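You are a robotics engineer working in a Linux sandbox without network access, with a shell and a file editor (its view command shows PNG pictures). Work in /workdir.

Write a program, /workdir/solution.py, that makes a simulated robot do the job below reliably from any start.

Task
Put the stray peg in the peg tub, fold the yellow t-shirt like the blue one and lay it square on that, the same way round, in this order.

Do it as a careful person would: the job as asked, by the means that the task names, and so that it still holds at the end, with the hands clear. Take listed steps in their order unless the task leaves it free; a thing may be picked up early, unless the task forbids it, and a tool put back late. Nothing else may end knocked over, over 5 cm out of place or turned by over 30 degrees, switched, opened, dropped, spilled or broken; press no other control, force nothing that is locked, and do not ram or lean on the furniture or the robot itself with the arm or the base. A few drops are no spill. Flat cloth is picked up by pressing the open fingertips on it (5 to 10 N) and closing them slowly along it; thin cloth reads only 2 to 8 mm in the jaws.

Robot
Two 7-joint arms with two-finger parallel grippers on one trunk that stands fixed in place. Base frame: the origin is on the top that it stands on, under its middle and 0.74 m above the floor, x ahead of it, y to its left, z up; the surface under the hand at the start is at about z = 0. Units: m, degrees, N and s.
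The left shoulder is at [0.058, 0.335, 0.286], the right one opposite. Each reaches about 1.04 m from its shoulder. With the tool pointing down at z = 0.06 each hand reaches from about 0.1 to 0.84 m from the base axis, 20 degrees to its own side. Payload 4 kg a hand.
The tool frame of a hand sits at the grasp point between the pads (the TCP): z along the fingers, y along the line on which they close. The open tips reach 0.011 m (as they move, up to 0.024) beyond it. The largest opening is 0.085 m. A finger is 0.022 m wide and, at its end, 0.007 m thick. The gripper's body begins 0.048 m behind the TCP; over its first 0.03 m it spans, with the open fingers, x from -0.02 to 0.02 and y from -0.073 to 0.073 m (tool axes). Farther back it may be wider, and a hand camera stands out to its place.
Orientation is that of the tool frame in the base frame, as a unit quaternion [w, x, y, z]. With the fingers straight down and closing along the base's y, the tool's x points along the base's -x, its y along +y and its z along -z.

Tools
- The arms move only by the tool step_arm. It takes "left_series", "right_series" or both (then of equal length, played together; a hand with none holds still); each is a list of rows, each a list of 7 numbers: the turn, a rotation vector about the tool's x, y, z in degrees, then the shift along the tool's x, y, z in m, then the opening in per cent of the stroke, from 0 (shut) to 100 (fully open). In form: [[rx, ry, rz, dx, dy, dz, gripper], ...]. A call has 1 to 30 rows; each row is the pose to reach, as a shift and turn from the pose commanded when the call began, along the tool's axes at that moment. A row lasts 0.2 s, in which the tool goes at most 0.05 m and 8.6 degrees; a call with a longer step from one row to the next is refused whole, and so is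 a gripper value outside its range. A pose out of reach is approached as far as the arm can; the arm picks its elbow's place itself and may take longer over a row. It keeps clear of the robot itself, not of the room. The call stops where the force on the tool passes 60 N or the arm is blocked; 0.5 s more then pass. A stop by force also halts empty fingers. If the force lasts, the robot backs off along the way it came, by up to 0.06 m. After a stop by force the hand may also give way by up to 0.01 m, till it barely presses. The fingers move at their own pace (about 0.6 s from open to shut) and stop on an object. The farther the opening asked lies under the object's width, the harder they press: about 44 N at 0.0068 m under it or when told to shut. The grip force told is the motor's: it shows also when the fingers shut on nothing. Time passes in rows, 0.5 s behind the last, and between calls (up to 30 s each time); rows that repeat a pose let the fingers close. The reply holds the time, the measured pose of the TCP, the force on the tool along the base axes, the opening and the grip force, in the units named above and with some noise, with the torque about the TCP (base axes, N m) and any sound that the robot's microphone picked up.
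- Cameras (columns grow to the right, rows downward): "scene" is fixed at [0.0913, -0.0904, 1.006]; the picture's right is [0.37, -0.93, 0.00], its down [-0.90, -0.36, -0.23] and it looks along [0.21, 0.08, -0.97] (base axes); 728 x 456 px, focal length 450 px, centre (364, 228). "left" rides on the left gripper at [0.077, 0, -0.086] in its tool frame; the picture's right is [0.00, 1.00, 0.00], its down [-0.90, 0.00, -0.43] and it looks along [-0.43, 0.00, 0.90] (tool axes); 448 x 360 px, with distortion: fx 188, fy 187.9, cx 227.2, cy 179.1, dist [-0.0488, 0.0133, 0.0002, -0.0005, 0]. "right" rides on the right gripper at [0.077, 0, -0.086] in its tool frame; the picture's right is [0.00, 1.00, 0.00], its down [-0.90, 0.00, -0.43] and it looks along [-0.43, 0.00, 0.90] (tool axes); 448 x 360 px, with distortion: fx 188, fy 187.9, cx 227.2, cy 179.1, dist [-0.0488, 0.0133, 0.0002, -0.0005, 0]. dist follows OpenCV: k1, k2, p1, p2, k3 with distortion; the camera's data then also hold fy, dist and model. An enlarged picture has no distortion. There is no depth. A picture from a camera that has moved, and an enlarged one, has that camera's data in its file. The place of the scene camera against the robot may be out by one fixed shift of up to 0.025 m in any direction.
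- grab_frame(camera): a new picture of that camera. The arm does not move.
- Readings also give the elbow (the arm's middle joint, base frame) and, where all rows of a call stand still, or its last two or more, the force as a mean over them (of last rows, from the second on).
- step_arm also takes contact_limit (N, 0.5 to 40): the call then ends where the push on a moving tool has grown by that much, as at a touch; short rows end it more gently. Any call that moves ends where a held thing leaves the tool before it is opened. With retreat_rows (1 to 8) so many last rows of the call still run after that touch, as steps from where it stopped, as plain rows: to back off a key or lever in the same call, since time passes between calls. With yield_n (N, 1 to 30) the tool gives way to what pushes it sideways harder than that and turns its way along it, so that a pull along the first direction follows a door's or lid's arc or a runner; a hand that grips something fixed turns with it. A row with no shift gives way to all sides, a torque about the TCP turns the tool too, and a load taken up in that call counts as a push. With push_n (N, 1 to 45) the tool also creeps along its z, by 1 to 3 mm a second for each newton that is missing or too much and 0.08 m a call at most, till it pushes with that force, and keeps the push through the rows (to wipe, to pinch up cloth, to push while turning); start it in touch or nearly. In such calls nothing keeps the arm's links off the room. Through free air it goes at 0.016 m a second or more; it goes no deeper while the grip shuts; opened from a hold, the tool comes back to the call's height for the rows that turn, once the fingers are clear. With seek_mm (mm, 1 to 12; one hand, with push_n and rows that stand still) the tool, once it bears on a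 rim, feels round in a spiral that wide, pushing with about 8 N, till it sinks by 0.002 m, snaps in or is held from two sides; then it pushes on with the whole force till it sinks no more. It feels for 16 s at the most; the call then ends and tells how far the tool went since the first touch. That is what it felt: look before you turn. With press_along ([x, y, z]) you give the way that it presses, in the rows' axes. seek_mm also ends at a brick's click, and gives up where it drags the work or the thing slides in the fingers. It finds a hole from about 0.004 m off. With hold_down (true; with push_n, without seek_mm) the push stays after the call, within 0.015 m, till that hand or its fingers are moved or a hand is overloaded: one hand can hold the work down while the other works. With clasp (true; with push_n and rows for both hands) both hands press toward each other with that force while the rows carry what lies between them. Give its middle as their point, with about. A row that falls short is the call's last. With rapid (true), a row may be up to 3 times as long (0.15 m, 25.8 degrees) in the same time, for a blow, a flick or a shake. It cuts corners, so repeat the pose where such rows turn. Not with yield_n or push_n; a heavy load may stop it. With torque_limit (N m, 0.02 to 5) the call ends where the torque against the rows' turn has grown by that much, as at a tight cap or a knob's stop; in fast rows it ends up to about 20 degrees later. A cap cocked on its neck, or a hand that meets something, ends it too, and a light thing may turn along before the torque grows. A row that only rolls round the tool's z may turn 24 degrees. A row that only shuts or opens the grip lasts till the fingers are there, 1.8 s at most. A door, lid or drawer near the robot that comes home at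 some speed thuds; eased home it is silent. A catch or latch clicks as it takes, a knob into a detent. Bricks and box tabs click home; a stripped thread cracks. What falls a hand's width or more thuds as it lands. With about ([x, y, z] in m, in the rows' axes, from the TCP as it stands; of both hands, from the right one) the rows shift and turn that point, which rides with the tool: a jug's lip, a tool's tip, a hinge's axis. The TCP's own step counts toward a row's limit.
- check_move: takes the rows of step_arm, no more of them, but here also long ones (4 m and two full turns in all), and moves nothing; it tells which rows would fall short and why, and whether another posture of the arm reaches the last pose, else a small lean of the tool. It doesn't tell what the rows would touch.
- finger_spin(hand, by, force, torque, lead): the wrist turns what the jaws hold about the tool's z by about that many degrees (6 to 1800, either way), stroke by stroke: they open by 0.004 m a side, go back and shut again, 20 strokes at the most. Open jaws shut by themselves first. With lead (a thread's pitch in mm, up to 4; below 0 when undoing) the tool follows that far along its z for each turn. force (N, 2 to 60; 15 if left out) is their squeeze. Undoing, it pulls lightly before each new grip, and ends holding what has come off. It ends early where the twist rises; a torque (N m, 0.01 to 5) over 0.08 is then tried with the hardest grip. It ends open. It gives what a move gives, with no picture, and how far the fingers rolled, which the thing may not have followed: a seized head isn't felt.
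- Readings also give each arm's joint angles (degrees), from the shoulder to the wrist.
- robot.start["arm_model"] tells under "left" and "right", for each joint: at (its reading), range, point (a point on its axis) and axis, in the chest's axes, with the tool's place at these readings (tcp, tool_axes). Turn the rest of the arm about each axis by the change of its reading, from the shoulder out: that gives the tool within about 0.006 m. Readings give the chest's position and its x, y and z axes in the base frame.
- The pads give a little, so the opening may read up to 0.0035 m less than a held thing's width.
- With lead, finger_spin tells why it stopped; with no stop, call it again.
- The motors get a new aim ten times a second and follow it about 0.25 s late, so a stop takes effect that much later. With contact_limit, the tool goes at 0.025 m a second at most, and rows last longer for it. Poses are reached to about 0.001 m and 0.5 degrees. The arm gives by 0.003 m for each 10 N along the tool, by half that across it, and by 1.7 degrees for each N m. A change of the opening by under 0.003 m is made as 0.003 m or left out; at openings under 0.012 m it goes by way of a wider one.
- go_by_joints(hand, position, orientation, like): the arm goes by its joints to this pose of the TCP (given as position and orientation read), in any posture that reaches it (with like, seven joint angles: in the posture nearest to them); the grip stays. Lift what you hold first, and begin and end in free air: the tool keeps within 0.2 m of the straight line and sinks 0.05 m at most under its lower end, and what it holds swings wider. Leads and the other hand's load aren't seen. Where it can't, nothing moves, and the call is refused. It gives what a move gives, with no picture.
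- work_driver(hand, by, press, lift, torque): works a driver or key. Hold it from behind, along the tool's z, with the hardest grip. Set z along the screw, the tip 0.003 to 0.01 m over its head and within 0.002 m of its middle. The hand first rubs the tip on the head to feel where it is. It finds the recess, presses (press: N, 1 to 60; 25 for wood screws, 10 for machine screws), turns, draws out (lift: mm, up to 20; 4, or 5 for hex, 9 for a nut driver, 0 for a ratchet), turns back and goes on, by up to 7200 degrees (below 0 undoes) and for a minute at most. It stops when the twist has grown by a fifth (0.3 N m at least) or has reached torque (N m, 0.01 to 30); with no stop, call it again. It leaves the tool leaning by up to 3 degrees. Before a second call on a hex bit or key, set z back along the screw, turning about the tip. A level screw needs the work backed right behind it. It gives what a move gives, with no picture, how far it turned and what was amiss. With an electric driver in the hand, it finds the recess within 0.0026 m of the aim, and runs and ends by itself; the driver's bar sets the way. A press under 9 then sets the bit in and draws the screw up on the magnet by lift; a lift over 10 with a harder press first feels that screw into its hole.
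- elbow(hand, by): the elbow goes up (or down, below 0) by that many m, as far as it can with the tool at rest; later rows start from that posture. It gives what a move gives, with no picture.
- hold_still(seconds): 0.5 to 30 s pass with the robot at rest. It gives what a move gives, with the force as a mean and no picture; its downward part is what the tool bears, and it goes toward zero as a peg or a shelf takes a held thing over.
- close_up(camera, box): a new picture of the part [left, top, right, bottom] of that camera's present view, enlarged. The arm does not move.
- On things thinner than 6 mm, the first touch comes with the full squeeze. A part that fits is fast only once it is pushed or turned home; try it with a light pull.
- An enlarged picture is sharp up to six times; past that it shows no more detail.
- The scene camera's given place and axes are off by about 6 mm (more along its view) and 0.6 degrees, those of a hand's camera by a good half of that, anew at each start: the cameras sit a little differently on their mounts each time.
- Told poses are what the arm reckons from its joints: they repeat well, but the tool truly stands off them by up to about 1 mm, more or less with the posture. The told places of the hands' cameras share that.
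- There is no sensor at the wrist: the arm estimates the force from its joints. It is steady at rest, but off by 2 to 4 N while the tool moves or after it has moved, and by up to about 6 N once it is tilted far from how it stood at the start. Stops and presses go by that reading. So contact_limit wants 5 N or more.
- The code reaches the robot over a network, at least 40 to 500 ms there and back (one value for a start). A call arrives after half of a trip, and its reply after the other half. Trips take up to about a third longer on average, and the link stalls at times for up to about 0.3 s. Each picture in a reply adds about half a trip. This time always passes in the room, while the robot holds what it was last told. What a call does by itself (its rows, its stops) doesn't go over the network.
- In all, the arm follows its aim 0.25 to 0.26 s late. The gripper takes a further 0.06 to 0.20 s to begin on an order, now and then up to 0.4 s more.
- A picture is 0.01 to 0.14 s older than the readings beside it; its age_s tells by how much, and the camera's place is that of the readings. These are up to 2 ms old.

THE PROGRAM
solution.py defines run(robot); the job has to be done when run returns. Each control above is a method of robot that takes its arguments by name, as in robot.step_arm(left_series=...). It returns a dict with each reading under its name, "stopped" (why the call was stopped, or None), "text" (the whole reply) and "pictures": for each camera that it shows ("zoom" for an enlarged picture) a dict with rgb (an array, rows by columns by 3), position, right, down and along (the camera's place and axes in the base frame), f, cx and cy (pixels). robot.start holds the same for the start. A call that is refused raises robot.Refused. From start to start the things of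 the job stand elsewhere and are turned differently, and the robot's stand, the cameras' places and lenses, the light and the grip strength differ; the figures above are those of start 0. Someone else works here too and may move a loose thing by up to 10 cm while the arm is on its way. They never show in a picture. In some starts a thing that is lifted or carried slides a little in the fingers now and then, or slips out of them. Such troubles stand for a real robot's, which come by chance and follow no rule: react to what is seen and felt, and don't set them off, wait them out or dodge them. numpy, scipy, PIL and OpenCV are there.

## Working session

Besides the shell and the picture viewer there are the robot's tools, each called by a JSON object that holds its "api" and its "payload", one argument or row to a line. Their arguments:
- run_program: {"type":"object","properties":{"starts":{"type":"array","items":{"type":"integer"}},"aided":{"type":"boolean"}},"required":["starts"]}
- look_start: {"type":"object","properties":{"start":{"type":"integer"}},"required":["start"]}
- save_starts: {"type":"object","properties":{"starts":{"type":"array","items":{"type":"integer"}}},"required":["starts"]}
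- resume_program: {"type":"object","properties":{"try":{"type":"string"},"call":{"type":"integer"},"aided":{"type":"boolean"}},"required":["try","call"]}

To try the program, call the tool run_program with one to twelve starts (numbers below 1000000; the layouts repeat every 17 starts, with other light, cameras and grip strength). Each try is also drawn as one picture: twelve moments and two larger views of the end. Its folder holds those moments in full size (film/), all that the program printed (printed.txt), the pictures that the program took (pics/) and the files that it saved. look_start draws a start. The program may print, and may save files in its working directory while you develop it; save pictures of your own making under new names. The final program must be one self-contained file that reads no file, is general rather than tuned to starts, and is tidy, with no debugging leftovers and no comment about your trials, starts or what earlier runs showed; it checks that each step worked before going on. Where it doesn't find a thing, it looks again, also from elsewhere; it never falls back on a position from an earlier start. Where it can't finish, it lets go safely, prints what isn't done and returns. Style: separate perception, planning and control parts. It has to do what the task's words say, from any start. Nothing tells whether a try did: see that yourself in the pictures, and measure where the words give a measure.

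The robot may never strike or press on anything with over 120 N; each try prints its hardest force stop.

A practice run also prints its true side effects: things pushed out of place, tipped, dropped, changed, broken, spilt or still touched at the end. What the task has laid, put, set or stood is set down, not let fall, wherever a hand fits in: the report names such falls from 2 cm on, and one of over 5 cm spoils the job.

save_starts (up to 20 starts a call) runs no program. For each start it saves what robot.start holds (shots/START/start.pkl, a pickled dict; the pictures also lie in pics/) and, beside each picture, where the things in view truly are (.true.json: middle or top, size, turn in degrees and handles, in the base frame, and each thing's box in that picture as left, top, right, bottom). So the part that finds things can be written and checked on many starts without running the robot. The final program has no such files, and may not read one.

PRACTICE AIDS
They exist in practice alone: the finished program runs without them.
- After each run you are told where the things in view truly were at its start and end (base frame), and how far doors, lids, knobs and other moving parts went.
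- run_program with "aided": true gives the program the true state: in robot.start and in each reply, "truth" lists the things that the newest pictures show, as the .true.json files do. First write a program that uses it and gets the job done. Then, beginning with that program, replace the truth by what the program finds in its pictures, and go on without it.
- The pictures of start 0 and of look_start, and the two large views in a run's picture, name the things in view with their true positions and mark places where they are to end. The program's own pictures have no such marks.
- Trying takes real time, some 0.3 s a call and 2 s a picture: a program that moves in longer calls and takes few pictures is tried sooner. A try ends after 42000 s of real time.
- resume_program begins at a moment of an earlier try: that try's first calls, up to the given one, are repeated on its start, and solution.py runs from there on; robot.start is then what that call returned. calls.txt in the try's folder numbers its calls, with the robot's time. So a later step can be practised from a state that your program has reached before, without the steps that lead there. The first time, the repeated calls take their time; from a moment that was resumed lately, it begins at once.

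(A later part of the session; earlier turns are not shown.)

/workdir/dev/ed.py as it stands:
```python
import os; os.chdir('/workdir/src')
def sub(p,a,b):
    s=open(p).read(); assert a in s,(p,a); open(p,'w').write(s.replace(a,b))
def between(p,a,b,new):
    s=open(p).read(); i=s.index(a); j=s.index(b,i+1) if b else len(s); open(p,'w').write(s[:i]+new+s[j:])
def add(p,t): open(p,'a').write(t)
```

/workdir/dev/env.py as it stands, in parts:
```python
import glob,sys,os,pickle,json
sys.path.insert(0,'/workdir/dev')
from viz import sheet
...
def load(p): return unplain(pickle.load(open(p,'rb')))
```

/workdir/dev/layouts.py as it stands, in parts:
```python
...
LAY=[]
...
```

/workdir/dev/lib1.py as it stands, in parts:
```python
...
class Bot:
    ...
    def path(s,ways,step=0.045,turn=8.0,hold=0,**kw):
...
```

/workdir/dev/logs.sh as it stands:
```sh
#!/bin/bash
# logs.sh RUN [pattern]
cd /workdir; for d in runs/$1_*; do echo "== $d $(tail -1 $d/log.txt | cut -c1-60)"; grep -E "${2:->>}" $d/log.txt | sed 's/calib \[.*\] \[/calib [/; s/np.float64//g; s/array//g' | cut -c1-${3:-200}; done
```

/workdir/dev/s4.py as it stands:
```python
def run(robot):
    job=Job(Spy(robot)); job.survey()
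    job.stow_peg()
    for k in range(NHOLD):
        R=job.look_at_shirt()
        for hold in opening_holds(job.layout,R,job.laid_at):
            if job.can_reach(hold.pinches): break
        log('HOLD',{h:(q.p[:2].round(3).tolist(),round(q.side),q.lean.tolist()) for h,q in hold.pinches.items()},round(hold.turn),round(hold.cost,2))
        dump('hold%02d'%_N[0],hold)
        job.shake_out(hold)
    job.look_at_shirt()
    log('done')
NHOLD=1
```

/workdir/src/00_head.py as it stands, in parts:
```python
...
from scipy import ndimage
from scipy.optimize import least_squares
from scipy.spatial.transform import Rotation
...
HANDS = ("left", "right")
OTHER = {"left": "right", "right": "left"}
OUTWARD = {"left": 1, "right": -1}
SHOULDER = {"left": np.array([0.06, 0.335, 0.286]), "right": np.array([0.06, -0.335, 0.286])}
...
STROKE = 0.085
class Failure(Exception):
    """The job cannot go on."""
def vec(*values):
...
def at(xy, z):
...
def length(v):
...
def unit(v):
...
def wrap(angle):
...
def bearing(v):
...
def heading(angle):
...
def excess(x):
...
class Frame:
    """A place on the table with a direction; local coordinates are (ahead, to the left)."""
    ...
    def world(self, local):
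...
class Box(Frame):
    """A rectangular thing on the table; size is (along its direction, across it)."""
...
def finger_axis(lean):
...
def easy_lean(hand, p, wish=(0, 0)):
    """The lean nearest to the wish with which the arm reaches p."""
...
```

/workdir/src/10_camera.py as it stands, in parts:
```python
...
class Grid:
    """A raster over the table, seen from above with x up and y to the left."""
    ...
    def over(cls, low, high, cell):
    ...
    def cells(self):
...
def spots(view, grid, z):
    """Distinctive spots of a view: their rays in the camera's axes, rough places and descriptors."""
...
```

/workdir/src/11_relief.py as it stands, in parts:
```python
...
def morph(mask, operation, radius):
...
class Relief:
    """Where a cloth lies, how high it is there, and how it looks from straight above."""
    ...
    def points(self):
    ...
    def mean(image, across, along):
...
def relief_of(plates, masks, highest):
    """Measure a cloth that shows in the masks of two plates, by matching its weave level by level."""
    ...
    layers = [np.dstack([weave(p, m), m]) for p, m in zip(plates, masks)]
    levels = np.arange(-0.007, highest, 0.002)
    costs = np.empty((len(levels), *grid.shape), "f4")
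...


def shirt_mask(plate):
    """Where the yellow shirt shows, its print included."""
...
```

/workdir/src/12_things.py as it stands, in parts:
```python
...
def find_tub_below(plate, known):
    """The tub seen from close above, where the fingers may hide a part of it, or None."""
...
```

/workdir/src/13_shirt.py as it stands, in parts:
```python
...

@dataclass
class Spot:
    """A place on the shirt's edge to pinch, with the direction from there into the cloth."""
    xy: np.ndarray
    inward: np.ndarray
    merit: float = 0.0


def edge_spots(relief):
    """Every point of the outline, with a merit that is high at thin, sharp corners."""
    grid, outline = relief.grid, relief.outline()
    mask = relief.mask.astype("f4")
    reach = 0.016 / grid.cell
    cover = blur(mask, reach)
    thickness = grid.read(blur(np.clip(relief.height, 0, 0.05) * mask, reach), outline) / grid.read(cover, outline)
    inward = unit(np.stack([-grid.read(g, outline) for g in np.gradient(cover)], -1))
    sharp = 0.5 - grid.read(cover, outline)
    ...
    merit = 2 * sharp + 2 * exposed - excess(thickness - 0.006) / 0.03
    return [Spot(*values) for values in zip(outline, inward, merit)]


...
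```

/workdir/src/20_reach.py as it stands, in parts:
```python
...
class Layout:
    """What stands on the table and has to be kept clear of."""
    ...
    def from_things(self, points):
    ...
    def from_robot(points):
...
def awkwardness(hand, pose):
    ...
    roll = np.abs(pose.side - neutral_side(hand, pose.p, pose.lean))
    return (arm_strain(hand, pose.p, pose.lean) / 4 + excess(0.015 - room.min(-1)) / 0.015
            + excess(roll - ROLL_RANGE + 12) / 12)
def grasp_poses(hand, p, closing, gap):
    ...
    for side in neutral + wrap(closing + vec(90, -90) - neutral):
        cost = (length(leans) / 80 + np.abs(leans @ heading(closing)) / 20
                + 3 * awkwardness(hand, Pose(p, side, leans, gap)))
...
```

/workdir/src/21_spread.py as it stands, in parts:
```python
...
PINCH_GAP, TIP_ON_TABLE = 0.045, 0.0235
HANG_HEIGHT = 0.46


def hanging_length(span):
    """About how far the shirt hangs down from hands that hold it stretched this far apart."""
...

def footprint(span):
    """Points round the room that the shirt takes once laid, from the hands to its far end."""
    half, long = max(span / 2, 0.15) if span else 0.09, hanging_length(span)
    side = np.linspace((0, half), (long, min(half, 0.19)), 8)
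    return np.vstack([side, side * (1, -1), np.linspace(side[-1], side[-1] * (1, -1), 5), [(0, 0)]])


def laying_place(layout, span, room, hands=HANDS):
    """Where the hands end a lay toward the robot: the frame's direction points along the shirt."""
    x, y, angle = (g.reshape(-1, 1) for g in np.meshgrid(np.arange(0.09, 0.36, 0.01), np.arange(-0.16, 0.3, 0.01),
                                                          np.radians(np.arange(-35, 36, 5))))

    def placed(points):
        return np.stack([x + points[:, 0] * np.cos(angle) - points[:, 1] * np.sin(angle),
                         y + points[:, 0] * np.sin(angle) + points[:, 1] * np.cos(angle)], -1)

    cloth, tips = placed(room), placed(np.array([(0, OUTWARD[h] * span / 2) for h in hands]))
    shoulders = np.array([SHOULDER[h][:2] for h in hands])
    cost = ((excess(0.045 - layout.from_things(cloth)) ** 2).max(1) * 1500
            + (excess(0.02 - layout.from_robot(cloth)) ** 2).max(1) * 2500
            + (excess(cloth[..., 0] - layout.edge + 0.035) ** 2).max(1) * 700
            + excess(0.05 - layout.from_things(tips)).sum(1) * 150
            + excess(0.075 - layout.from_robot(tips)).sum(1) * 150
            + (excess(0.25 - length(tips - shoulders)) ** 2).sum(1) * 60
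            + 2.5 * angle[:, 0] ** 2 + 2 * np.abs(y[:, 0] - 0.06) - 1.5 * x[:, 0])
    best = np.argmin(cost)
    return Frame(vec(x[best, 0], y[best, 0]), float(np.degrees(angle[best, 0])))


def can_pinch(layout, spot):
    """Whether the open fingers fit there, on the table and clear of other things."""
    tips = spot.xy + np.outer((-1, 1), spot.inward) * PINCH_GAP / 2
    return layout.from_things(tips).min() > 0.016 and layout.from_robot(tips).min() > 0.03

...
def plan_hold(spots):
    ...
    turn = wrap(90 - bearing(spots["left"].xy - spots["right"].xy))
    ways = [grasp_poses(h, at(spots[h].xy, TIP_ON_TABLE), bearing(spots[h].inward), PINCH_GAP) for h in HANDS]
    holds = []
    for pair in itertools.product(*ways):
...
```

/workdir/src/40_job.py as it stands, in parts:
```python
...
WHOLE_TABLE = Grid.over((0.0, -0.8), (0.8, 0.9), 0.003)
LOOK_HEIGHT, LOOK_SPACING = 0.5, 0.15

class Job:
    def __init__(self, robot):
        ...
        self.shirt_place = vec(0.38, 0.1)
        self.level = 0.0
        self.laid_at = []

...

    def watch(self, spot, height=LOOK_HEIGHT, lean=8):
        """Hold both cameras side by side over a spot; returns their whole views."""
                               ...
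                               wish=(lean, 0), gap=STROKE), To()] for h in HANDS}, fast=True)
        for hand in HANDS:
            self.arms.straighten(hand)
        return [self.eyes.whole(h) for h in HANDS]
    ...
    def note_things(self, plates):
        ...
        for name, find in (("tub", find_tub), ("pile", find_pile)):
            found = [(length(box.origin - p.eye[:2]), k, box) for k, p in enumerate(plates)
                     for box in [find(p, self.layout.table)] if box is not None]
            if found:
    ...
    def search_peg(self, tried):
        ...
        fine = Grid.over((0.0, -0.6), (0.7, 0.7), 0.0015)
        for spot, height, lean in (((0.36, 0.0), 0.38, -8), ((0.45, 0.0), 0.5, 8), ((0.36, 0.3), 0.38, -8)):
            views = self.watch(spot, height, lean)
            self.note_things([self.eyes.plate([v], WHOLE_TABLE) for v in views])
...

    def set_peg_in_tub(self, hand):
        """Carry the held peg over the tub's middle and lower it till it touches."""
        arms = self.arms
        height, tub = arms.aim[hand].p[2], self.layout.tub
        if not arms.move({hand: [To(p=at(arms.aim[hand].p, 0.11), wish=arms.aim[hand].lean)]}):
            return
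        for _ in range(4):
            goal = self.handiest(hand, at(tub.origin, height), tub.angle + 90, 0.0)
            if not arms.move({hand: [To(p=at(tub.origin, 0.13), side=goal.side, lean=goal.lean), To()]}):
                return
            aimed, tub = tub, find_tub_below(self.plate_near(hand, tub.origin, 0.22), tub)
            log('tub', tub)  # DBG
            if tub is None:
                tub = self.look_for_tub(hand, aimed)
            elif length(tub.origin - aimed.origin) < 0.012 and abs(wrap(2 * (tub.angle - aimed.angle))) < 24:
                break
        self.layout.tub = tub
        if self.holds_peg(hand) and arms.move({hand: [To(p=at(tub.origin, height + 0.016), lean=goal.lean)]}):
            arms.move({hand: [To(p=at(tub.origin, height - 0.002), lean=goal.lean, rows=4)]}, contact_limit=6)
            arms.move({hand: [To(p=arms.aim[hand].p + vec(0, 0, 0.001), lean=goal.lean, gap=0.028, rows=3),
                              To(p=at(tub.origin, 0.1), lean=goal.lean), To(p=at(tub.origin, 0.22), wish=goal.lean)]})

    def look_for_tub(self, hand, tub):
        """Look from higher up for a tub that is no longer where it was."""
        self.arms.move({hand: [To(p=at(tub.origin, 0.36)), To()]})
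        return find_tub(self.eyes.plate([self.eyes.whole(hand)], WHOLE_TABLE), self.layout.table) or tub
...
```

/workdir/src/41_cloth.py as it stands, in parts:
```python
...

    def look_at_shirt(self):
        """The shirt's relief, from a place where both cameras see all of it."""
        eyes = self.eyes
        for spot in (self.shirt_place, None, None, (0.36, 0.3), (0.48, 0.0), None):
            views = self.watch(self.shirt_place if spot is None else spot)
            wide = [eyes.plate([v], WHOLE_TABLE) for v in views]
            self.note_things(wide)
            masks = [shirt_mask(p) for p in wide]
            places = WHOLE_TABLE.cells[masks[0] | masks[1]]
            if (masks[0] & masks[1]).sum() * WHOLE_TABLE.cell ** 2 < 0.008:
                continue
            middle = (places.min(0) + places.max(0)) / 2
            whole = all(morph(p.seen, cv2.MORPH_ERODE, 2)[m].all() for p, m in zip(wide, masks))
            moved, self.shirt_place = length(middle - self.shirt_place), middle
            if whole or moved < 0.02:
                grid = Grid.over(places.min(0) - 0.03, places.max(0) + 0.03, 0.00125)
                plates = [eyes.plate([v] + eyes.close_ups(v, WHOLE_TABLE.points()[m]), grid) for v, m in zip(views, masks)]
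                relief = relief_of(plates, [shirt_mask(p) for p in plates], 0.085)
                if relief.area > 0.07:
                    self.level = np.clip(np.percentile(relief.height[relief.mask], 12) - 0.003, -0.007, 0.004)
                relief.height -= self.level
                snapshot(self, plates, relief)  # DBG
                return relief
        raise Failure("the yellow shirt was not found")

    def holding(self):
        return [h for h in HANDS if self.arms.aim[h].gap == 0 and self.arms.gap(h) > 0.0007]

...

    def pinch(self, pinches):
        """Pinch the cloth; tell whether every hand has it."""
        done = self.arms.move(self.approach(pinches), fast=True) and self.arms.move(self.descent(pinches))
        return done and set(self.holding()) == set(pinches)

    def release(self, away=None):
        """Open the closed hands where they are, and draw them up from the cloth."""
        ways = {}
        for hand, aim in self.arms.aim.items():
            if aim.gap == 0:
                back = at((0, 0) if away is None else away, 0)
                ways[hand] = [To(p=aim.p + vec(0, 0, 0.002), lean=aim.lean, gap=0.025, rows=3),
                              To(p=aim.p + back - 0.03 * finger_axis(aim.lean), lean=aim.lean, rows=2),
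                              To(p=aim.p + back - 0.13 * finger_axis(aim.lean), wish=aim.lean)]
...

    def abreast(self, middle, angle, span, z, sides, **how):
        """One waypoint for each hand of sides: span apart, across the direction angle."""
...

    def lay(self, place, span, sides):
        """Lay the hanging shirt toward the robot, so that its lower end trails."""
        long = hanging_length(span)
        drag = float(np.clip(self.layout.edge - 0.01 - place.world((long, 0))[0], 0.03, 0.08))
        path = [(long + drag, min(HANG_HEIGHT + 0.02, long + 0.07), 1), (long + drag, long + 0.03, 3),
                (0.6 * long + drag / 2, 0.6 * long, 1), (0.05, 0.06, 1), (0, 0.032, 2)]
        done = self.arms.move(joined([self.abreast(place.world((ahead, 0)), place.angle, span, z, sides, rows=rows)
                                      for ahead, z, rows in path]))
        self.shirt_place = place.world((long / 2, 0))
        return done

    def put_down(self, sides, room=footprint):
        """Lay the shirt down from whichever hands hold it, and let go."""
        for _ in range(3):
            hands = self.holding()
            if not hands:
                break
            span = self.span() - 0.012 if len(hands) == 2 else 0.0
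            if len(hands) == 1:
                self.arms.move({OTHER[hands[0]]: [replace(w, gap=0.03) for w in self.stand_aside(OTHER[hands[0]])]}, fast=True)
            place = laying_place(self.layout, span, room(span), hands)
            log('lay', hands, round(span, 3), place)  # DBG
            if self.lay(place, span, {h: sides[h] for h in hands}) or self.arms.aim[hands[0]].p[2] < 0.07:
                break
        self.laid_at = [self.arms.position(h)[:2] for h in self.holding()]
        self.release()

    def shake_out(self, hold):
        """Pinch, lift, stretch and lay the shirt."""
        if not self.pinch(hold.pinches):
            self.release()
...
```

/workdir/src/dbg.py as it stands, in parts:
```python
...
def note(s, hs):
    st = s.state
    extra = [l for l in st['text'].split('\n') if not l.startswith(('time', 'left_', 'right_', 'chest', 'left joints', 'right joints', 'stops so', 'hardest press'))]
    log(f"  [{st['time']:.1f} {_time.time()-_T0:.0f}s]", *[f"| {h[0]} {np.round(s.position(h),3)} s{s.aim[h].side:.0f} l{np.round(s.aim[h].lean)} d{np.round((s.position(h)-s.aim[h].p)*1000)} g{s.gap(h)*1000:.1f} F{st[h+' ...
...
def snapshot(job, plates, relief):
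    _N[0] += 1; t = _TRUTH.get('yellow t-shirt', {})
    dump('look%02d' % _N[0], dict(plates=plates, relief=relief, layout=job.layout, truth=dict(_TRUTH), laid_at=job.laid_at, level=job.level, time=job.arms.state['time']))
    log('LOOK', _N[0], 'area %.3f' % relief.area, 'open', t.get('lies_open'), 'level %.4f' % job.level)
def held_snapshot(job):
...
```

```bash
cd /workdir; cat > /tmp/p.py <<'EOF'
import sys; sys.path.insert(0,'/workdir/dev')
from ed import *
sub('20_reach.py',"excess(0.015 - room.min(-1)) / 0.015","excess(0.008 - room.min(-1)) / 0.008")
sub('20_reach.py',"cost = (length(leans) / 80 + np.abs(leans @ heading(closing)) / 20","cost = (length(leans) / 150 + (length(leans) / 45) ** 2 + np.abs(leans @ heading(closing)) / 20")
between('40_job.py',"    def set_peg_in_tub","    def look_for_tub",'''    def set_peg_in_tub(self, hand):
        """Carry the held peg, level as it lay, over the tub's middle and lower it till it touches."""
        arms = self.arms
        grasp, tub = arms.aim[hand], self.layout.tub
        height = grasp.p[2]
        if not arms.move({hand: [To(p=at(grasp.p, 0.11), wish=grasp.lean)]}):
            return
        for _ in range(4):
            side = self.handiest(hand, at(tub.origin, height), tub.angle + 90, 0.0).side
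            lean = easy_lean(hand, at(tub.origin, height), Frame(vec(0, 0), side - grasp.side).world(grasp.lean))
            if not arms.move({hand: [To(p=at(tub.origin, 0.13), side=side, wish=lean), To()]}):
                return
            aimed, tub = tub, find_tub_below(self.plate_near(hand, tub.origin, 0.22), tub)
            log('tub', tub)  # DBG
            if tub is None:
                tub = self.look_for_tub(hand, aimed)
            elif length(tub.origin - aimed.origin) < 0.012 and abs(wrap(2 * (tub.angle - aimed.angle))) < 24:
                break
        self.layout.tub = tub
        if self.holds_peg(hand) and arms.move({hand: [To(p=at(tub.origin, height + 0.016), lean=lean)]}):
            arms.move({hand: [To(p=at(tub.origin, height - 0.002), lean=lean, rows=4)]}, contact_limit=6)
            arms.move({hand: [To(p=arms.aim[hand].p + vec(0, 0, 0.001), lean=lean, gap=0.028, rows=3),
                              To(p=at(tub.origin, 0.1), lean=lean), To(p=at(tub.origin, 0.22), wish=lean)]})

''')
sub('13_shirt.py',"    return [Spot(*values) for values in zip(outline, inward, merit)]","    inset = np.clip(0.03 * sharp, 0.003, 0.01)[:, None]\n    return [Spot(*values) for values in zip(outline + inset * inward, inward, merit)]")
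sub('21_spread.py','''@dataclass
class Hold:
    """Poses in which both hands pinch, and how far the line between them then has to turn."""
    pinches: dict
''','''@dataclass
class Pinch(Pose):
    """The pose of a pinch, and the direction from it into the cloth."""
    inward: np.ndarray


def pinch_poses(hand, spot, gap=PINCH_GAP):
    ways = grasp_poses(hand, at(spot.xy, TIP_ON_TABLE), bearing(spot.inward), gap)
    return [(cost, Pinch(q.p, q.side, q.lean, q.gap, spot.inward)) for cost, q in ways]


@dataclass
class Hold:
    """Poses in which both hands pinch, and how far the line between them then has to turn."""
    pinches: dict
''')
sub('21_spread.py',"    ways = [grasp_poses(h, at(spots[h].xy, TIP_ON_TABLE), bearing(spots[h].inward), PINCH_GAP) for h in HANDS]\n","    ways = [pinch_poses(h, spots[h]) for h in HANDS]\n")
between('41_cloth.py',"    def pinch(self","    def release",'''    def pinch(self, pinches):
        """Pinch the cloth, farther in with a hand that misses it; tell whether every hand has it."""
        if not (self.arms.move(self.approach(pinches), fast=True) and self.arms.move(self.descent(pinches))):
            return False
        again = {h: replace(q, p=q.p + at(0.013 * q.inward, 0)) for h, q in pinches.items() if h not in self.holding()}
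        if again:
            log('MISSED', list(again))  # DBG
            lift = {h: [To(p=pinches[h].p - 0.03 * finger_axis(q.lean), lean=q.lean, rows=2),
                        To(p=q.p - 0.04 * finger_axis(q.lean), lean=q.lean, gap=q.gap, rows=4)] for h, q in again.items()}
            self.arms.move(joined([lift, self.descent(again)]))
        return set(self.holding()) == set(pinches)

''')
EOF
python3 /tmp/p.py; sed -i 's/^NHOLD=1/NHOLD=2/' dev/s4.py; python3 build.py dev/s4.py
```

```text
1308 lines
```

{"api": "run_program", "payload": {
  "starts": [11,10],
  "aided": true
}}

```text
start 11: the program ran to its end; ended at 122 s after 78 calls; force stops 0; side effects: none; picture: runs/024_start11/film.png
truly, at the start (base frame, m): stray peg middle [0.104, -0.005, 0.005], turned -100.0 degrees; peg tub top [0.346, -0.099, 0.004], turned -102.0 degrees; yellow t-shirt middle [0.315, 0.164, 0.022], its own corners (two of the hem, then the upper outer ends) [[0.367, 0.159, 0.005], [0.347, 0.155, 0.002], [0.292, 0.228, 0.001], [0.381, 0.069, 0.001]], the middle of its top edge [0.259, 0.132, 0.002], 23% lying open; peg tub middle [0.346, -0.099, 0.02], turned -102.0 degrees; folded blue t-shirt middle [0.324, 0.459, 0.031], turned 118.0 degrees; folded green t-shirt middle [0.322, 0.471, 0.01], turned 116.0 degrees
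truly, at the end (base frame, m): stray peg middle [0.349, -0.097, 0.009], turned -102.0 degrees; peg tub top [0.346, -0.099, 0.004], turned -102.0 degrees; yellow t-shirt middle [0.204, 0.045, 0.007], its own corners (two of the hem, then the upper outer ends) [[0.305, -0.116, 0.046], [0.165, -0.21, 0.012], [0.292, 0.045, 0.023], [0.328, 0.228, 0.001]], the middle of its top edge [0.157, 0.195, 0.027], 55% lying open

start 10: the program ran to its end; ended at 97 s after 74 calls; force stops 0; side effects: none; picture: runs/024_start10/film.png
truly, at the start (base frame, m): stray peg middle [0.327, -0.015, 0.005], turned 157.0 degrees; peg tub top [0.473, -0.218, 0.004], turned 59.0 degrees; yellow t-shirt middle [0.465, 0.177, 0.022], its own corners (two of the hem, then the upper outer ends) [[0.515, 0.192, 0.005], [0.498, 0.18, 0.002], [0.419, 0.227, 0.001], [0.562, 0.114, 0.001]], the middle of its top edge [0.425, 0.125, 0.002], 23% lying open; peg tub middle [0.473, -0.218, 0.02], turned 59.0 degrees; folded blue t-shirt middle [0.316, 0.416, 0.031], turned 84.0 degrees; folded green t-shirt middle [0.318, 0.43, 0.01], turned 81.0 degrees
truly, at the end (base frame, m): stray peg middle [0.474, -0.219, 0.009], turned -121.0 degrees; peg tub top [0.473, -0.218, 0.004], turned 59.0 degrees; yellow t-shirt middle [0.366, 0.044, 0.005], its own corners (two of the hem, then the upper outer ends) [[0.19, 0.184, 0.026], [0.196, -0.103, 0.014], [0.488, -0.12, 0.02], [0.481, 0.269, 0.005]], the middle of its top edge [0.551, 0.034, 0.009], 82% lying open
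```

```bash
cd /workdir; cd dev; python3 see.py 024 1 3 330 h; ./logs.sh 024 'HELD|HOLD|lay|MISSED|>>|LOOK' 220; grep -A12 'HOLD' ../runs/024_start10/log.txt | cut -c1-200 | head -40
```

```text
== runs/024_start10 done
layout Layout(table=Box(origin=([0.263 , 0.1155]), angle=0.0, size=([0.726, 1.191]), top=0.0), tub=Box(origin=([ 0.4682353 , -0.21794119]), angle=(59.03623962402344), size=([0.13162395, 0.09766722]), top=0.04), pile=Box(
    >> ["stopped in row 4 (right hand): the force on the tool changed by as much as was asked; the commanded pose now lies on the row's line, as far along as the tool got"] [[3.1, 41.3, -17.2, 109.5, 21.9, 32.2, 24.4]]
LOOK 1 area 0.030 open 0.23 level 0.0000
HOLD {'left': ([0.575, 0.125], -121, [0.0, 0.0]), 'right': ([0.378, 0.119], -37, [0.0, 0.0])} 88 -1.91
MISSED ['right']
    >> ["stopped in row 2 (right hand): the force on the tool changed by as much as was asked; the commanded pose now lies on the row's line, as far along as the tool got"] [[8.4, 10.5, -14.0, 66.9, 2.0, 102.2, 10.9], [3
HELD span 0.205 [2.7, 5.3] {'left': [27, 41, 34, 3, 20], 'right': [35, 40, 27, 20, 6]}
lay ['left', 'right'] 0.193 Frame(origin=([0.11, 0.03]), angle=5.0)
    >> ['left hand out of reach, approached as far as the arm can: row 6 (row 6: the arm would meet the other arm; short by 0.057 m and 0.0 degrees)'] [[71.1, 19.8, -12.8, 132.7, 8.3, 40.8, -63.5], [59.1, 14.9, -20.4, 12
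    >> ['left hand out of reach, approached as far as the arm can: row 1 (row 1: the arm would meet the other arm; short by 0.048 m and 0.0 degrees)'] [[70.7, 18.6, -13.1, 132.0, 7.8, 42.7, -62.9]]
LOOK 2 area 0.089 open 0.67 level -0.0070
HOLD {'left': ([0.26, 0.256], -2, [-14.0, 0.0]), 'right': ([0.458, 0.049], 89, [0.0, 0.0])} -44 -2.47
    >> ["stopped in row 3 (right hand): the force on the tool changed by as much as was asked; the commanded pose now lies on the row's line, as far along as the tool got"] [[34.3, 8.5, 29.0, 69.8, -4.5, 103.1, 39.6], [3
HELD span 0.317 [2.5, 2.7] {'left': [2, 32, 48, 36, 44], 'right': [31, 2, 35, 49, 43]}
lay ['left', 'right'] 0.305 Frame(origin=([0.19, 0.06]), angle=0.0)
LOOK 3 area 0.122 open 0.82 level -0.0070
== runs/024_start11 done
layout Layout(table=Box(origin=([0.2165, 0.018 ]), angle=0.0, size=([0.633, 1.416]), top=0.0), tub=Box(origin=([ 0.34683214, -0.09857227]), angle=(77.7352294921875), size=([0.13351678, 0.09349503]), top=0.04), pile=Box(o
    >> ["stopped in row 4 (right hand): the force on the tool changed by as much as was asked; the commanded pose now lies on the row's line, as far along as the tool got"] [[25.2, 39.6, -21.9, 116.3, 29.7, 34.1, 8.8]]
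LOOK 1 area 0.029 open 0.23 level 0.0000
HOLD {'left': ([0.22, 0.147], -66, [-4.0, 10.0]), 'right': ([0.4, 0.077], 40, [0.0, 0.0])} -69 -1.43
    >> ["stopped in row 2 (left hand): the force on the tool changed by as much as was asked; the commanded pose now lies on the row's line, as far along as the tool got"] [[-10.9, 10.1, -30.4, 68.5, 4.7, 102.4, 117.0], 
HELD span 0.210 [2.1, 3.3] {'left': [35, 40, 29, 21, 9], 'right': [26, 41, 33, 3, 24]}
lay ['left', 'right'] 0.198 Frame(origin=([ 0.09, -0.02]), angle=-5.0)
    >> ['left hand out of reach, approached as far as the arm can: row 6 (row 6: the arm would meet the other arm; short by 0.083 m and 0.0 degrees)'] [[62.2, 27.4, -26.4, 130.9, 21.7, 34.9, 34.3], [87.7, 12.4, 2.8, 125.
    >> ['left hand out of reach, approached as far as the arm can: row 1 (row 1: the arm would meet the other arm; short by 0.048 m and 0.0 degrees)'] [[58.2, 21.9, -30.6, 128.5, 16.9, 42.3, 38.9]]
LOOK 2 area 0.066 open 0.56 level 0.0000
HOLD {'left': ([0.136, 0.091], 43, [6.0, 10.0]), 'right': ([0.448, -0.02], 86, [0.0, 0.0])} -70 -1.72
    >> ["stopped in row 5 (left hand): the force on the tool changed by as much as was asked; the commanded pose now lies on the row's line, as far along as the tool got"] [[11.3, 7.3, 19.4, 70.9, -2.8, 102.5, 34.4], [31
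HELD span 0.431 [3.3, 2.7] {'left': [40, 43, 23, 23, 2], 'right': [29, 2, 32, 49, 43]}
lay ['left', 'right'] 0.419 Frame(origin=([ 0.16, -0.02]), angle=0.0)
LOOK 3 area 0.074 open 0.55 level 0.0019
HOLD {'left': ([0.575, 0.125], -121, [0.0, 0.0]), 'right': ([0.378, 0.119], -37, [0.0, 0.0])} 88 -1.91
  [38.5 42s] | l [0.575 0.124 0.084] s-121 l[0. 0.] d[ 1. -1.  1.] g45.2 F[-0.2, 0.2, -0.1] e0.30 | r [0.379 0.121 0.084] s-37 l[0. 0.] d[0. 1. 1.] g45.2 F[-0.2, -0.2, 0.1] e-0.09
  [41.9 77s] | l [0.575 0.125 0.028] s-121 l[0. 0.] d[ 0. -0.  2.] g2.7 F[-1.8, 1.4, 5.9] e0.29 | r [0.381 0.122 0.029] s-37 l[0. 0.] d[2. 2. 3.] g0.0 F[1.4, 1.1, 5.7] e-0.07
MISSED ['right']
  [46.9 153s] | r [0.389 0.133 0.03 ] s-37 l[0. 0.] d[2. 3. 5.] g6.5 F[1.6, 1.1, 6.0] e-0.06
  [50.3 202s] | l [0.419 0.193 0.461] s-32 l[0. 0.] d[-1. -1.  1.] g2.7 F[1.0, -1.7, -0.4] e0.32 | r [0.419 0.004 0.461] s51 l[2. 4.] d[-1.  1.  1.] g5.3 F[0.4, 0.6, -0.3] e-0.24
  [51.7 221s] | l [0.419 0.201 0.461] s-33 l[ 0. -1.] d[0. 0. 0.] g2.7 F[0.8, -4.8, -0.8] e0.33 | r [ 0.418 -0.004  0.462] s51 l[2. 4.] d[0. 0. 0.] g5.3 F[1.1, 3.8, -0.4] e-0.25 
    >> ["stopped in row 2 (right hand): the force on the tool changed by as much as was asked; the commanded pose now lies on the row's line, as far along as the tool got"] [[8.4, 10.5, -14.0, 66.9, 2
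HELD span 0.205 [2.7, 5.3] {'left': [27, 41, 34, 3, 20], 'right': [35, 40, 27, 20, 6]}
lay ['left', 'right'] 0.193 Frame(origin=array([0.11, 0.03]), angle=5.0)
  [57.6 300s] | l [0.1   0.13  0.034] s-27 l[ 0. 12.] d[-1.  3.  2.] g2.7 F[2.9, -6.0, 1.6] e0.12 | r [ 0.121 -0.069  0.035] s56 l[-2. -6.] d[ 2. -2.  3.] g5.3 F[1.8, 5.6, 7.5] e-0.13
  [61.0 336s] | l [0.1   0.115 0.104] s-27 l[-0. 13.] d[0. 0. 0.] g24.8 F[2.0, 1.8, 0.8] e0.20 | r [ 0.124 -0.057  0.161] s56 l[-2. -6.] d[0. 0. 0.] g25.3 F[0.1, -1.0, 0.7] e-0.24 
    >> ['left hand out of reach, approached as far as the arm can: row 6 (row 6: the arm would meet the other arm; short by 0.057 m and 0.0 degrees)'] [[71.1, 19.8, -12.8, 132.7, 8.3, 40.8, -63.5], [5
--
HOLD {'left': ([0.26, 0.256], -2, [-14.0, 0.0]), 'right': ([0.458, 0.049], 89, [0.0, 0.0])} -44 -2.47
  [69.8 347s] | l [0.275 0.257 0.082] s-2 l[-14.   0.] d[0. 1. 0.] g45.2 F[0.5, -1.5, -0.2] e0.25 | r [0.459 0.048 0.084] s89 l[0. 0.] d[ 1. -1.  1.] g44.7 F[-0.9, 0.4, 0.4] e-0.17
  [73.3 370s] | l [0.261 0.256 0.028] s-2 l[-14.   0.] d[ 1. -0.  2.] g2.5 F[0.1, -0.3, 7.7] e0.24 | r [0.46  0.048 0.027] s89 l[0. 0.] d[ 1. -0.  2.] g2.7 F[-0.7, 1.5, 1.4] e-0.15
  [77.3 400s] | l [0.42  0.236 0.46 ] s-46 l[0. 0.] d[1. 0. 0.] g2.5 F[1.2, 0.8, -0.1] e0.29 | r [ 0.419 -0.043  0.46 ] s46 l[2. 0.] d[-1.  0.  0.] g2.7 F[-0.2, 0.1, 1.1] e-0.25
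  [79.2 414s] | l [0.42  0.256 0.461] s-46 l[-0. -0.] d[0. 0. 0.] g2.5 F[0.4, -4.9, -0.6] e0.30 | r [ 0.42  -0.062  0.459] s46 l[ 2. -0.] d[0. 0. 0.] g2.7 F[-0.8, 4.4, -1.7] e-0.26 
    >> ["stopped in row 3 (right hand): the force on the tool changed by as much as was asked; the commanded pose now lies on the row's line, as far along as the tool got"] [[34.3, 8.5, 29.0, 69.8, -4
HELD span 0.317 [2.5, 2.7] {'left': [2, 32, 48, 36, 44], 'right': [31, 2, 35, 49, 43]}
lay ['left', 'right'] 0.305 Frame(origin=array([0.19, 0.06]), angle=0.0)
  [84.9 459s] | l [0.194 0.215 0.032] s-46 l[-12.  12.] d[4. 3. 0.] g2.5 F[1.9, -4.0, 2.6] e0.14 | r [ 0.191 -0.093  0.033] s46 l[-6. -4.] d[ 1. -0.  1.] g2.7 F[1.5, 3.4, 1.7] e-0.16
  [87.7 475s] | l [0.219 0.188 0.155] s-46 l[-12.  12.] d[ 3.  2. -2.] g25.3 F[1.0, -0.1, 0.5] e0.23 | r [ 0.203 -0.086  0.162] s46 l[-6. -4.] d[-0. -3.  1.] g24.8 F[-0.5, -0.1, 0.6] e-0.26
  [89.7 476s] | l [0.375 0.211 0.499] s0 l[8. 0.] d[ 1.  1. -1.] g85.3 F[-1.4, 0.6, -0.5] e0.34 | r [ 0.374 -0.092  0.501] s0 l[8. 0.] d[ 0. -2.  1.] g85.3 F[-0.2, -1.0, 1.1] e-0.29
  straighten left [56.2, -1.3, 31.4, 72.8, 4.7, 101.0, -23.7] [56.1, -1.4, 31.4, 72.7, 4.3, 101.0, -23.7]
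  [92.1 478s] | l [0.374 0.21  0.5  ] s0 l[8. 0.] d[0. 0. 0.] g85.3 F[0.2, -0.2, -0.3] e0.34
```

View /workdir/pics/a.png

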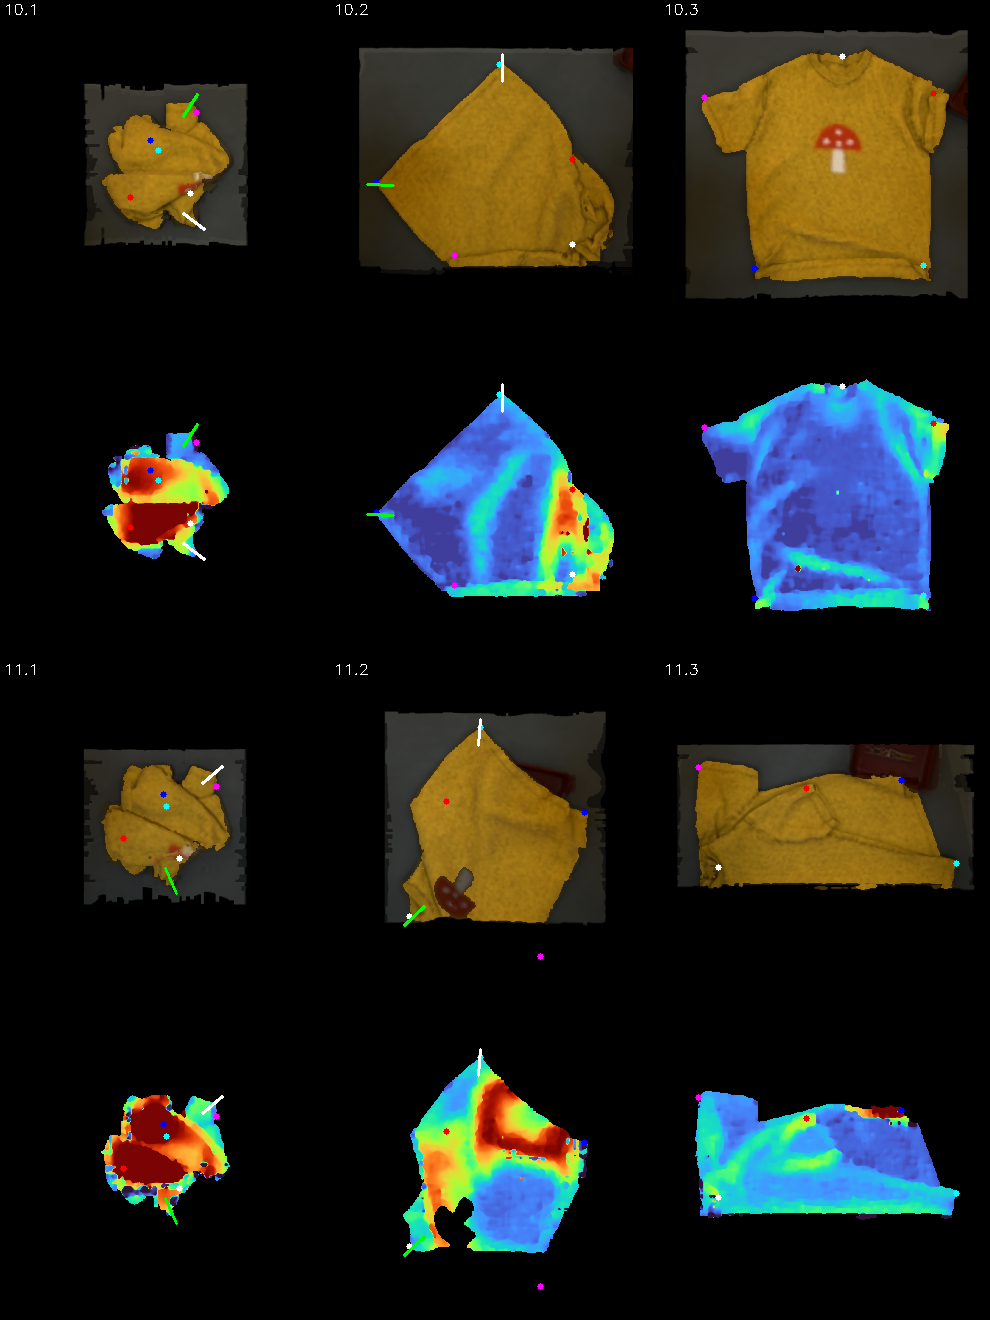

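```bash
cd /workdir; cat > /tmp/p.py <<'EOF'
import sys; sys.path.insert(0,'/workdir/dev')
from ed import *
between('21_spread.py',"def footprint","def can_pinch",'''def footprint(span):
    """Points that cover the shirt once it is laid, from the hands on."""
    by_hem = abs(span - HEM_WIDTH) < 0.02
    ahead = np.linspace(0, 1, 9)[:, None]
    widths = (span / 2, max(0.15, 0.4 * span), 0.23 if by_hem else 0.17, 0.13)
    across = np.interp(ahead, (0, 0.5, 0.75, 1), widths) * np.linspace(-1, 1, 7)
    long = min(hanging_length(span), 0.38 if span > 0.27 else 0.33)
    return np.stack(np.broadcast_arrays(ahead * long, across), -1).reshape(-1, 2)


def laying_place(layout, span, room, hands=HANDS, angles=np.arange(-35, 36, 5)):
    """Where the hands end a lay: the frame's direction points from them along the shirt."""
    x, y, angle = (g.reshape(-1, 1) for g in np.meshgrid(np.arange(0.11, 0.4, 0.01), np.arange(-0.2, 0.3, 0.01),
                                                          np.radians(angles)))

    def placed(points):
        return np.stack([x + points[:, 0] * np.cos(angle) - points[:, 1] * np.sin(angle),
                         y + points[:, 0] * np.sin(angle) + points[:, 1] * np.cos(angle)], -1)

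    cloth, tips = placed(room), placed(np.array([(0, OUTWARD[h] * span / 2) for h in hands]))
    shoulders = np.array([SHOULDER[h][:2] for h in hands])
    cost = ((excess(0.05 - layout.from_things(cloth)) ** 2).sum(1) * 900
            + (excess(0.02 - layout.from_robot(cloth)) ** 2).sum(1) * 2000
            + (excess(cloth[..., 0] - layout.edge + 0.05) ** 2).sum(1) * 50
            + excess(0.05 - layout.from_things(tips)).sum(1) * 150
            + excess(0.075 - layout.from_robot(tips)).sum(1) * 150
            + (excess(0.25 - length(tips - shoulders)) ** 2).sum(1) * 40
            + 1.5 * (angle[:, 0] - np.radians(np.mean(angles))) ** 2 + np.abs(y[:, 0] - 0.06) - 2 * x[:, 0])
    best = np.argmin(cost)
    return Frame(vec(x[best, 0], y[best, 0]), float(np.degrees(angle[best, 0])))


''')
sub('21_spread.py',"HANG_HEIGHT = 0.46\n","HANG_HEIGHT = 0.46\nHEM_WIDTH = 0.305\n")
between('41_cloth.py',"    def release(self","    def abreast",'''    def release(self, sweep=(0, 0)):
        """Open the closed hands, stroke the cloth that stands up in them down by sweep, and rise."""
        ways = {}
        for hand, aim in self.arms.aim.items():
            if aim.gap == 0:
                swept = aim.p + at(sweep, 0.002)
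                ways[hand] = [To(p=aim.p + vec(0, 0, 0.002), lean=aim.lean, gap=0.022, rows=3),
                              To(p=swept, lean=aim.lean, step=0.015), To(p=swept + vec(0, 0, 0.06), lean=aim.lean)]
        if ways:
            self.arms.move(ways, fast=True)

''')
between('41_cloth.py',"    def lay(self","    def shake_out",'''    def lay(self, place, span, sides):
        """Lay the hanging shirt so that its lower end trails; what finds no room is let down at the end."""
        long = hanging_length(span)
        room = self.layout.edge - 0.02 - place.origin[0]
        start = min(long + 0.07, max(room, long + 0.02) if span > 0.27 else room)
        rest = max(0.0, long + 0.04 - start)
        path = [(start, min(HANG_HEIGHT + 0.02, long + 0.07), 1), (start, long + 0.03, 3),
                (0.55 * start, 0.6 * long + rest / 2, 1), (0.05, 0.06 + rest, 1), (0, 0.031, 2)]
        done = self.arms.move(joined([self.abreast(place.world((ahead, 0)), place.angle, span, z, sides, rows=rows)
                                      for ahead, z, rows in path]))
        self.shirt_place = place.world((min(long, start) / 2, 0))
        return done

    def put_down(self, sides):
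        """Lay the shirt down from whichever hands hold it, and let go."""
        for _ in range(3):
            hands = self.holding()
            if not hands:
                break
            span = self.span() - 0.012 if len(hands) == 2 else 0.0
            if len(hands) == 1:
                self.arms.move({OTHER[hands[0]]: [replace(w, gap=0.03) for w in self.stand_aside(OTHER[hands[0]])]}, fast=True)
            place = laying_place(self.layout, span, footprint(span), hands)
            log('lay', hands, round(span, 3), place)  # DBG
            if self.lay(place, span, {h: sides[h] for h in hands}) or self.arms.aim[hands[0]].p[2] < 0.07:
                self.laid_at = [self.arms.position(h)[:2] for h in self.holding()]
                return self.release(-0.025 * heading(place.angle))
        self.release()

''')
between('41_cloth.py',"    def look_at_shirt","    def holding",'''    def look_at_shirt(self):
        """The shirt's relief, from a place where both cameras see all of it."""
        eyes = self.eyes
        for turn, spot in enumerate((None, None, None, (0.36, 0.3), (0.48, 0.0), None)):
            views = self.watch(self.shirt_place if spot is None else spot)
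            wide = [eyes.plate([v], WHOLE_TABLE) for v in views]
            self.note_things(wide)
            masks = [shirt_mask(p) for p in wide]
            if (masks[0] & masks[1]).sum() * WHOLE_TABLE.cell ** 2 < 0.008:
                continue
            places = WHOLE_TABLE.cells[masks[0] | masks[1]]
            self.shirt_place = (places.min(0) + places.max(0)) / 2
            cut = np.logical_or(*(m & ~morph(p.seen, cv2.MORPH_ERODE, 2) for p, m in zip(wide, masks)))
            if cut.any() and turn < 2:
                self.shirt_place += 0.05 * unit(WHOLE_TABLE.cells[cut].mean(0) - self.shirt_place)
                continue
            grid = Grid.over(places.min(0) - 0.03, places.max(0) + 0.03, 0.00125)
            plates = [eyes.plate([v] + eyes.close_ups(v, WHOLE_TABLE.points()[m]), grid) for v, m in zip(views, masks)]
            relief = relief_of(plates, [shirt_mask(p) for p in plates], 0.085)
            if relief.area > 0.07:
                self.floor = lowest_plane(relief)
            relief = levelled(relief, self.floor, (plates[0].eye + plates[1].eye) / 2)
            snapshot(self, plates, relief)  # DBG
            return relief
        raise Failure("the yellow shirt was not found")

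''')
sub('40_job.py',"        self.level = 0.0\n","        self.floor = np.zeros(3)\n")
between('40_job.py',"    def watch","        for hand in HANDS:\n            self.arms.straighten",'''    def watch(self, spot):
        """Hold both cameras side by side, facing a spot; returns their whole views."""
        self.rise()
        middle = vec(np.clip(spot[0] - 0.02, 0.33, 0.48), np.clip(spot[1], 0.06, 0.3))
        lean, height = (np.interp(spot[0], (0.24, 0.38), ends) for ends in ((-10, 8), (0.42, 0.5)))
        self.arms.move({h: [To(p=at(middle + vec(0, OUTWARD[h] * LOOK_SPACING), height), side=0,
                               wish=(lean, 0), gap=STROKE), To()] for h in HANDS}, fast=True)
''')
sub('40_job.py',"LOOK_HEIGHT, LOOK_SPACING = 0.5, 0.15","LOOK_SPACING = 0.15")
sub('40_job.py','''        for spot, height, lean in (((0.36, 0.0), 0.38, -8), ((0.45, 0.0), 0.5, 8), ((0.36, 0.3), 0.38, -8)):
            views = self.watch(spot, height, lean)''','''        for spot in ((0.25, 0.0), (0.45, 0.0), (0.25, 0.3)):
            views = self.watch(spot)''')
sub('40_job.py','''            found = [(length(box.origin - p.eye[:2]), k, box) for k, p in enumerate(plates)
                     for box in [find(p, self.layout.table)] if box is not None]''','''            known = getattr(self.layout, name)
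            found = [(length(box.origin - p.eye[:2]), k, box) for k, p in enumerate(plates)
                     for box in [find(p, self.layout.table)]
                     if box is not None and (known is None or (box.size > known.size - 0.012).all())]''')
sub('11_relief.py',"np.arange(-0.007, highest, 0.002)","np.arange(-0.015, highest, 0.002)")
sub('11_relief.py',"def shirt_mask(plate)",'''def lowest_plane(relief):
    """The plane (slopes in x and y, and height at the origin) on which a spread cloth seems to lie."""
    inner = morph(relief.mask, cv2.MORPH_ERODE, 4)
    places, heights = relief.grid.cells[inner][::20], relief.height[inner][::20] - 0.004
    middle = places.mean(0)

    def misfit(plane):
        above = heights - (places - middle) @ plane[:2] - plane[2]
        return np.where(above > 0, 0.12 * above, -0.88 * above).mean() + 0.2 * plane[:2] @ plane[:2] + 4 * plane[2] ** 2

    plane = minimize(misfit, np.zeros(3), method="Powell").x
    return np.r_[plane[:2], plane[2] - middle @ plane[:2]]


def levelled(relief, floor, eye):
    """The relief with what is left of the cameras' errors taken out, so that the floor lies at z = 0."""
    grid = relief.grid
    error = grid.cells @ floor[:2] + floor[2]
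    scale = eye[2] / (eye[2] - error[relief.mask].mean())
    return Relief(Grid(eye[:2] + (grid.corner - eye[:2]) * scale, grid.shape, grid.cell * scale),
                  relief.mask, (relief.height - error).astype("f4"), relief.rgb)


def shirt_mask(plate)''')
sub('00_head.py',"import least_squares","import least_squares, minimize")
sub('dbg.py',"level=job.level","floor=job.floor"); sub('dbg.py',"'level %.4f' % job.level","'floor', job.floor.round(4)")
sub('dbg.py',"if not l.startswith((","if 'as much as was asked' not in l and not l.startswith((")
EOF
python3 /tmp/p.py; cd dev; cat > t8.py <<'EOF'
from env import *
from layouts import LAY
import time
d=load('/workdir/runs/024_start10/look03.pkl'); pl=d['plates']
for p in pl: p.rgb=p.rgb.astype('f4')
R=relief_of(pl,[shirt_mask(p) for p in pl],0.085); t0=time.time(); f=lowest_plane(R); print(f,time.time()-t0, np.percentile(R.height[R.mask],[5,12,50]))
R2=levelled(R,f,(pl[0].eye+pl[1].eye)/2); print(np.percentile(R2.height[R2.mask],[5,12,50]),R.area,R2.area)
for i,L in enumerate(LAY):
    lay=Layout(Box(vec((L['X']-0.1)/2,0),0,vec(L['X']+0.1,1.2)),Box(vec(*L['tub'][0]),L['tub'][1],vec(.13,.09)),Box(vec(*L['pile'][0]),L['pile'][1],vec(.2,.24)))
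    o=[]
    for s in (0.2,0.305,0.46):
        P=laying_place(lay,s,footprint(s)); c=P.world(footprint(s)); o.append(f"{P.origin} {P.angle:4.0f} th{lay.from_things(c).min()*1000:4.0f} ed{(lay.edge-c[:,0].max())*1000:4.0f}")
    print(i,*o,sep=' | ')
EOF
python3 t8.py
```

```text
[ 0.005 -0.007 -0.011] 0.011974334716796875 [-0.007 -0.006 -0.004]
[0.003 0.004 0.006] 0.1219796875 0.11821386893878763
0 | [0.22 0.11]   10 th  46 ed  22 | [0.21 0.13]   10 th  30 ed -17 | [0.12 0.08]  -25 th  42 ed 119
1 | [0.21 0.08]   15 th  41 ed  18 | [0.15 0.22]  -20 th  33 ed  28 | [ 0.12 -0.02]   35 th  48 ed 118
2 | [0.2  0.06]   10 th  50 ed  32 | [0.22 0.06]   10 th  32 ed -37 | [ 0.12 -0.05]   35 th  44 ed 118
3 | [0.14 0.06]   20 th  53 ed  25 | [0.11 0.  ]   35 th  46 ed  24 | [ 0.11 -0.01]   35 th  45 ed  68
4 | [0.21 0.09]   15 th  51 ed  28 | [0.17 0.27]  -15 th  50 ed  19 | [0.22 0.18]   -5 th  50 ed  34
5 | [0.24 0.07]    5 th  50 ed  40 | [0.2  0.03]   20 th  50 ed  18 | [0.25 0.13]   -5 th  56 ed  34
6 | [0.28 0.12]    5 th  51 ed  40 | [0.24 0.18]    0 th  46 ed  40 | [0.27 0.13]   10 th  43 ed  46
7 | [0.11 0.07]   30 th  46 ed  19 | [0.11 0.03]   35 th  18 ed -16 | [0.13 0.19]    0 th  19 ed  24
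8 | [0.11 0.01]   10 th  44 ed 182 | [0.3  0.06]    0 th  25 ed -40 | [ 0.12 -0.06]   30 th  43 ed 173
9 | [0.11 0.04]   25 th  46 ed 106 | [0.13 0.27]  -35 th  51 ed  54 | [ 0.11 -0.01]   35 th  48 ed 118
10 | [0.24 0.06]    5 th  58 ed  40 | [ 0.21 -0.08]   35 th  44 ed  24 | [0.24 0.05]   10 th  46 ed  36
11 | [0.19 0.14]    5 th  41 ed  -0 | [0.19 0.15]    0 th  21 ed -40 | [0.11 0.03]   35 th -14 ed  78
12 | [ 0.13 -0.02]  -15 th  48 ed 168 | [0.12 0.02]  -25 th  44 ed 131 | [0.11 0.01]  -35 th  44 ed 198
13 | [0.26 0.06]    0 th  82 ed  50 | [0.21 0.02]    0 th  49 ed  50 | [0.27 0.04]   -5 th  51 ed  34
14 | [0.15 0.07]   25 th  45 ed  36 | [0.12 0.27]  -20 th  42 ed  18 | [0.15 0.19]   -5 th  38 ed  54
15 | [ 0.24 -0.05]    0 th  50 ed  50 | [ 0.21 -0.07]    0 th  38 ed  30 | [ 0.23 -0.14]   10 th  47 ed  46
16 | [0.22 0.07]    5 th  46 ed  30 | [0.18 0.04]   15 th  44 ed   9 | [0.19 0.12]   -5 th  44 ed  64
```

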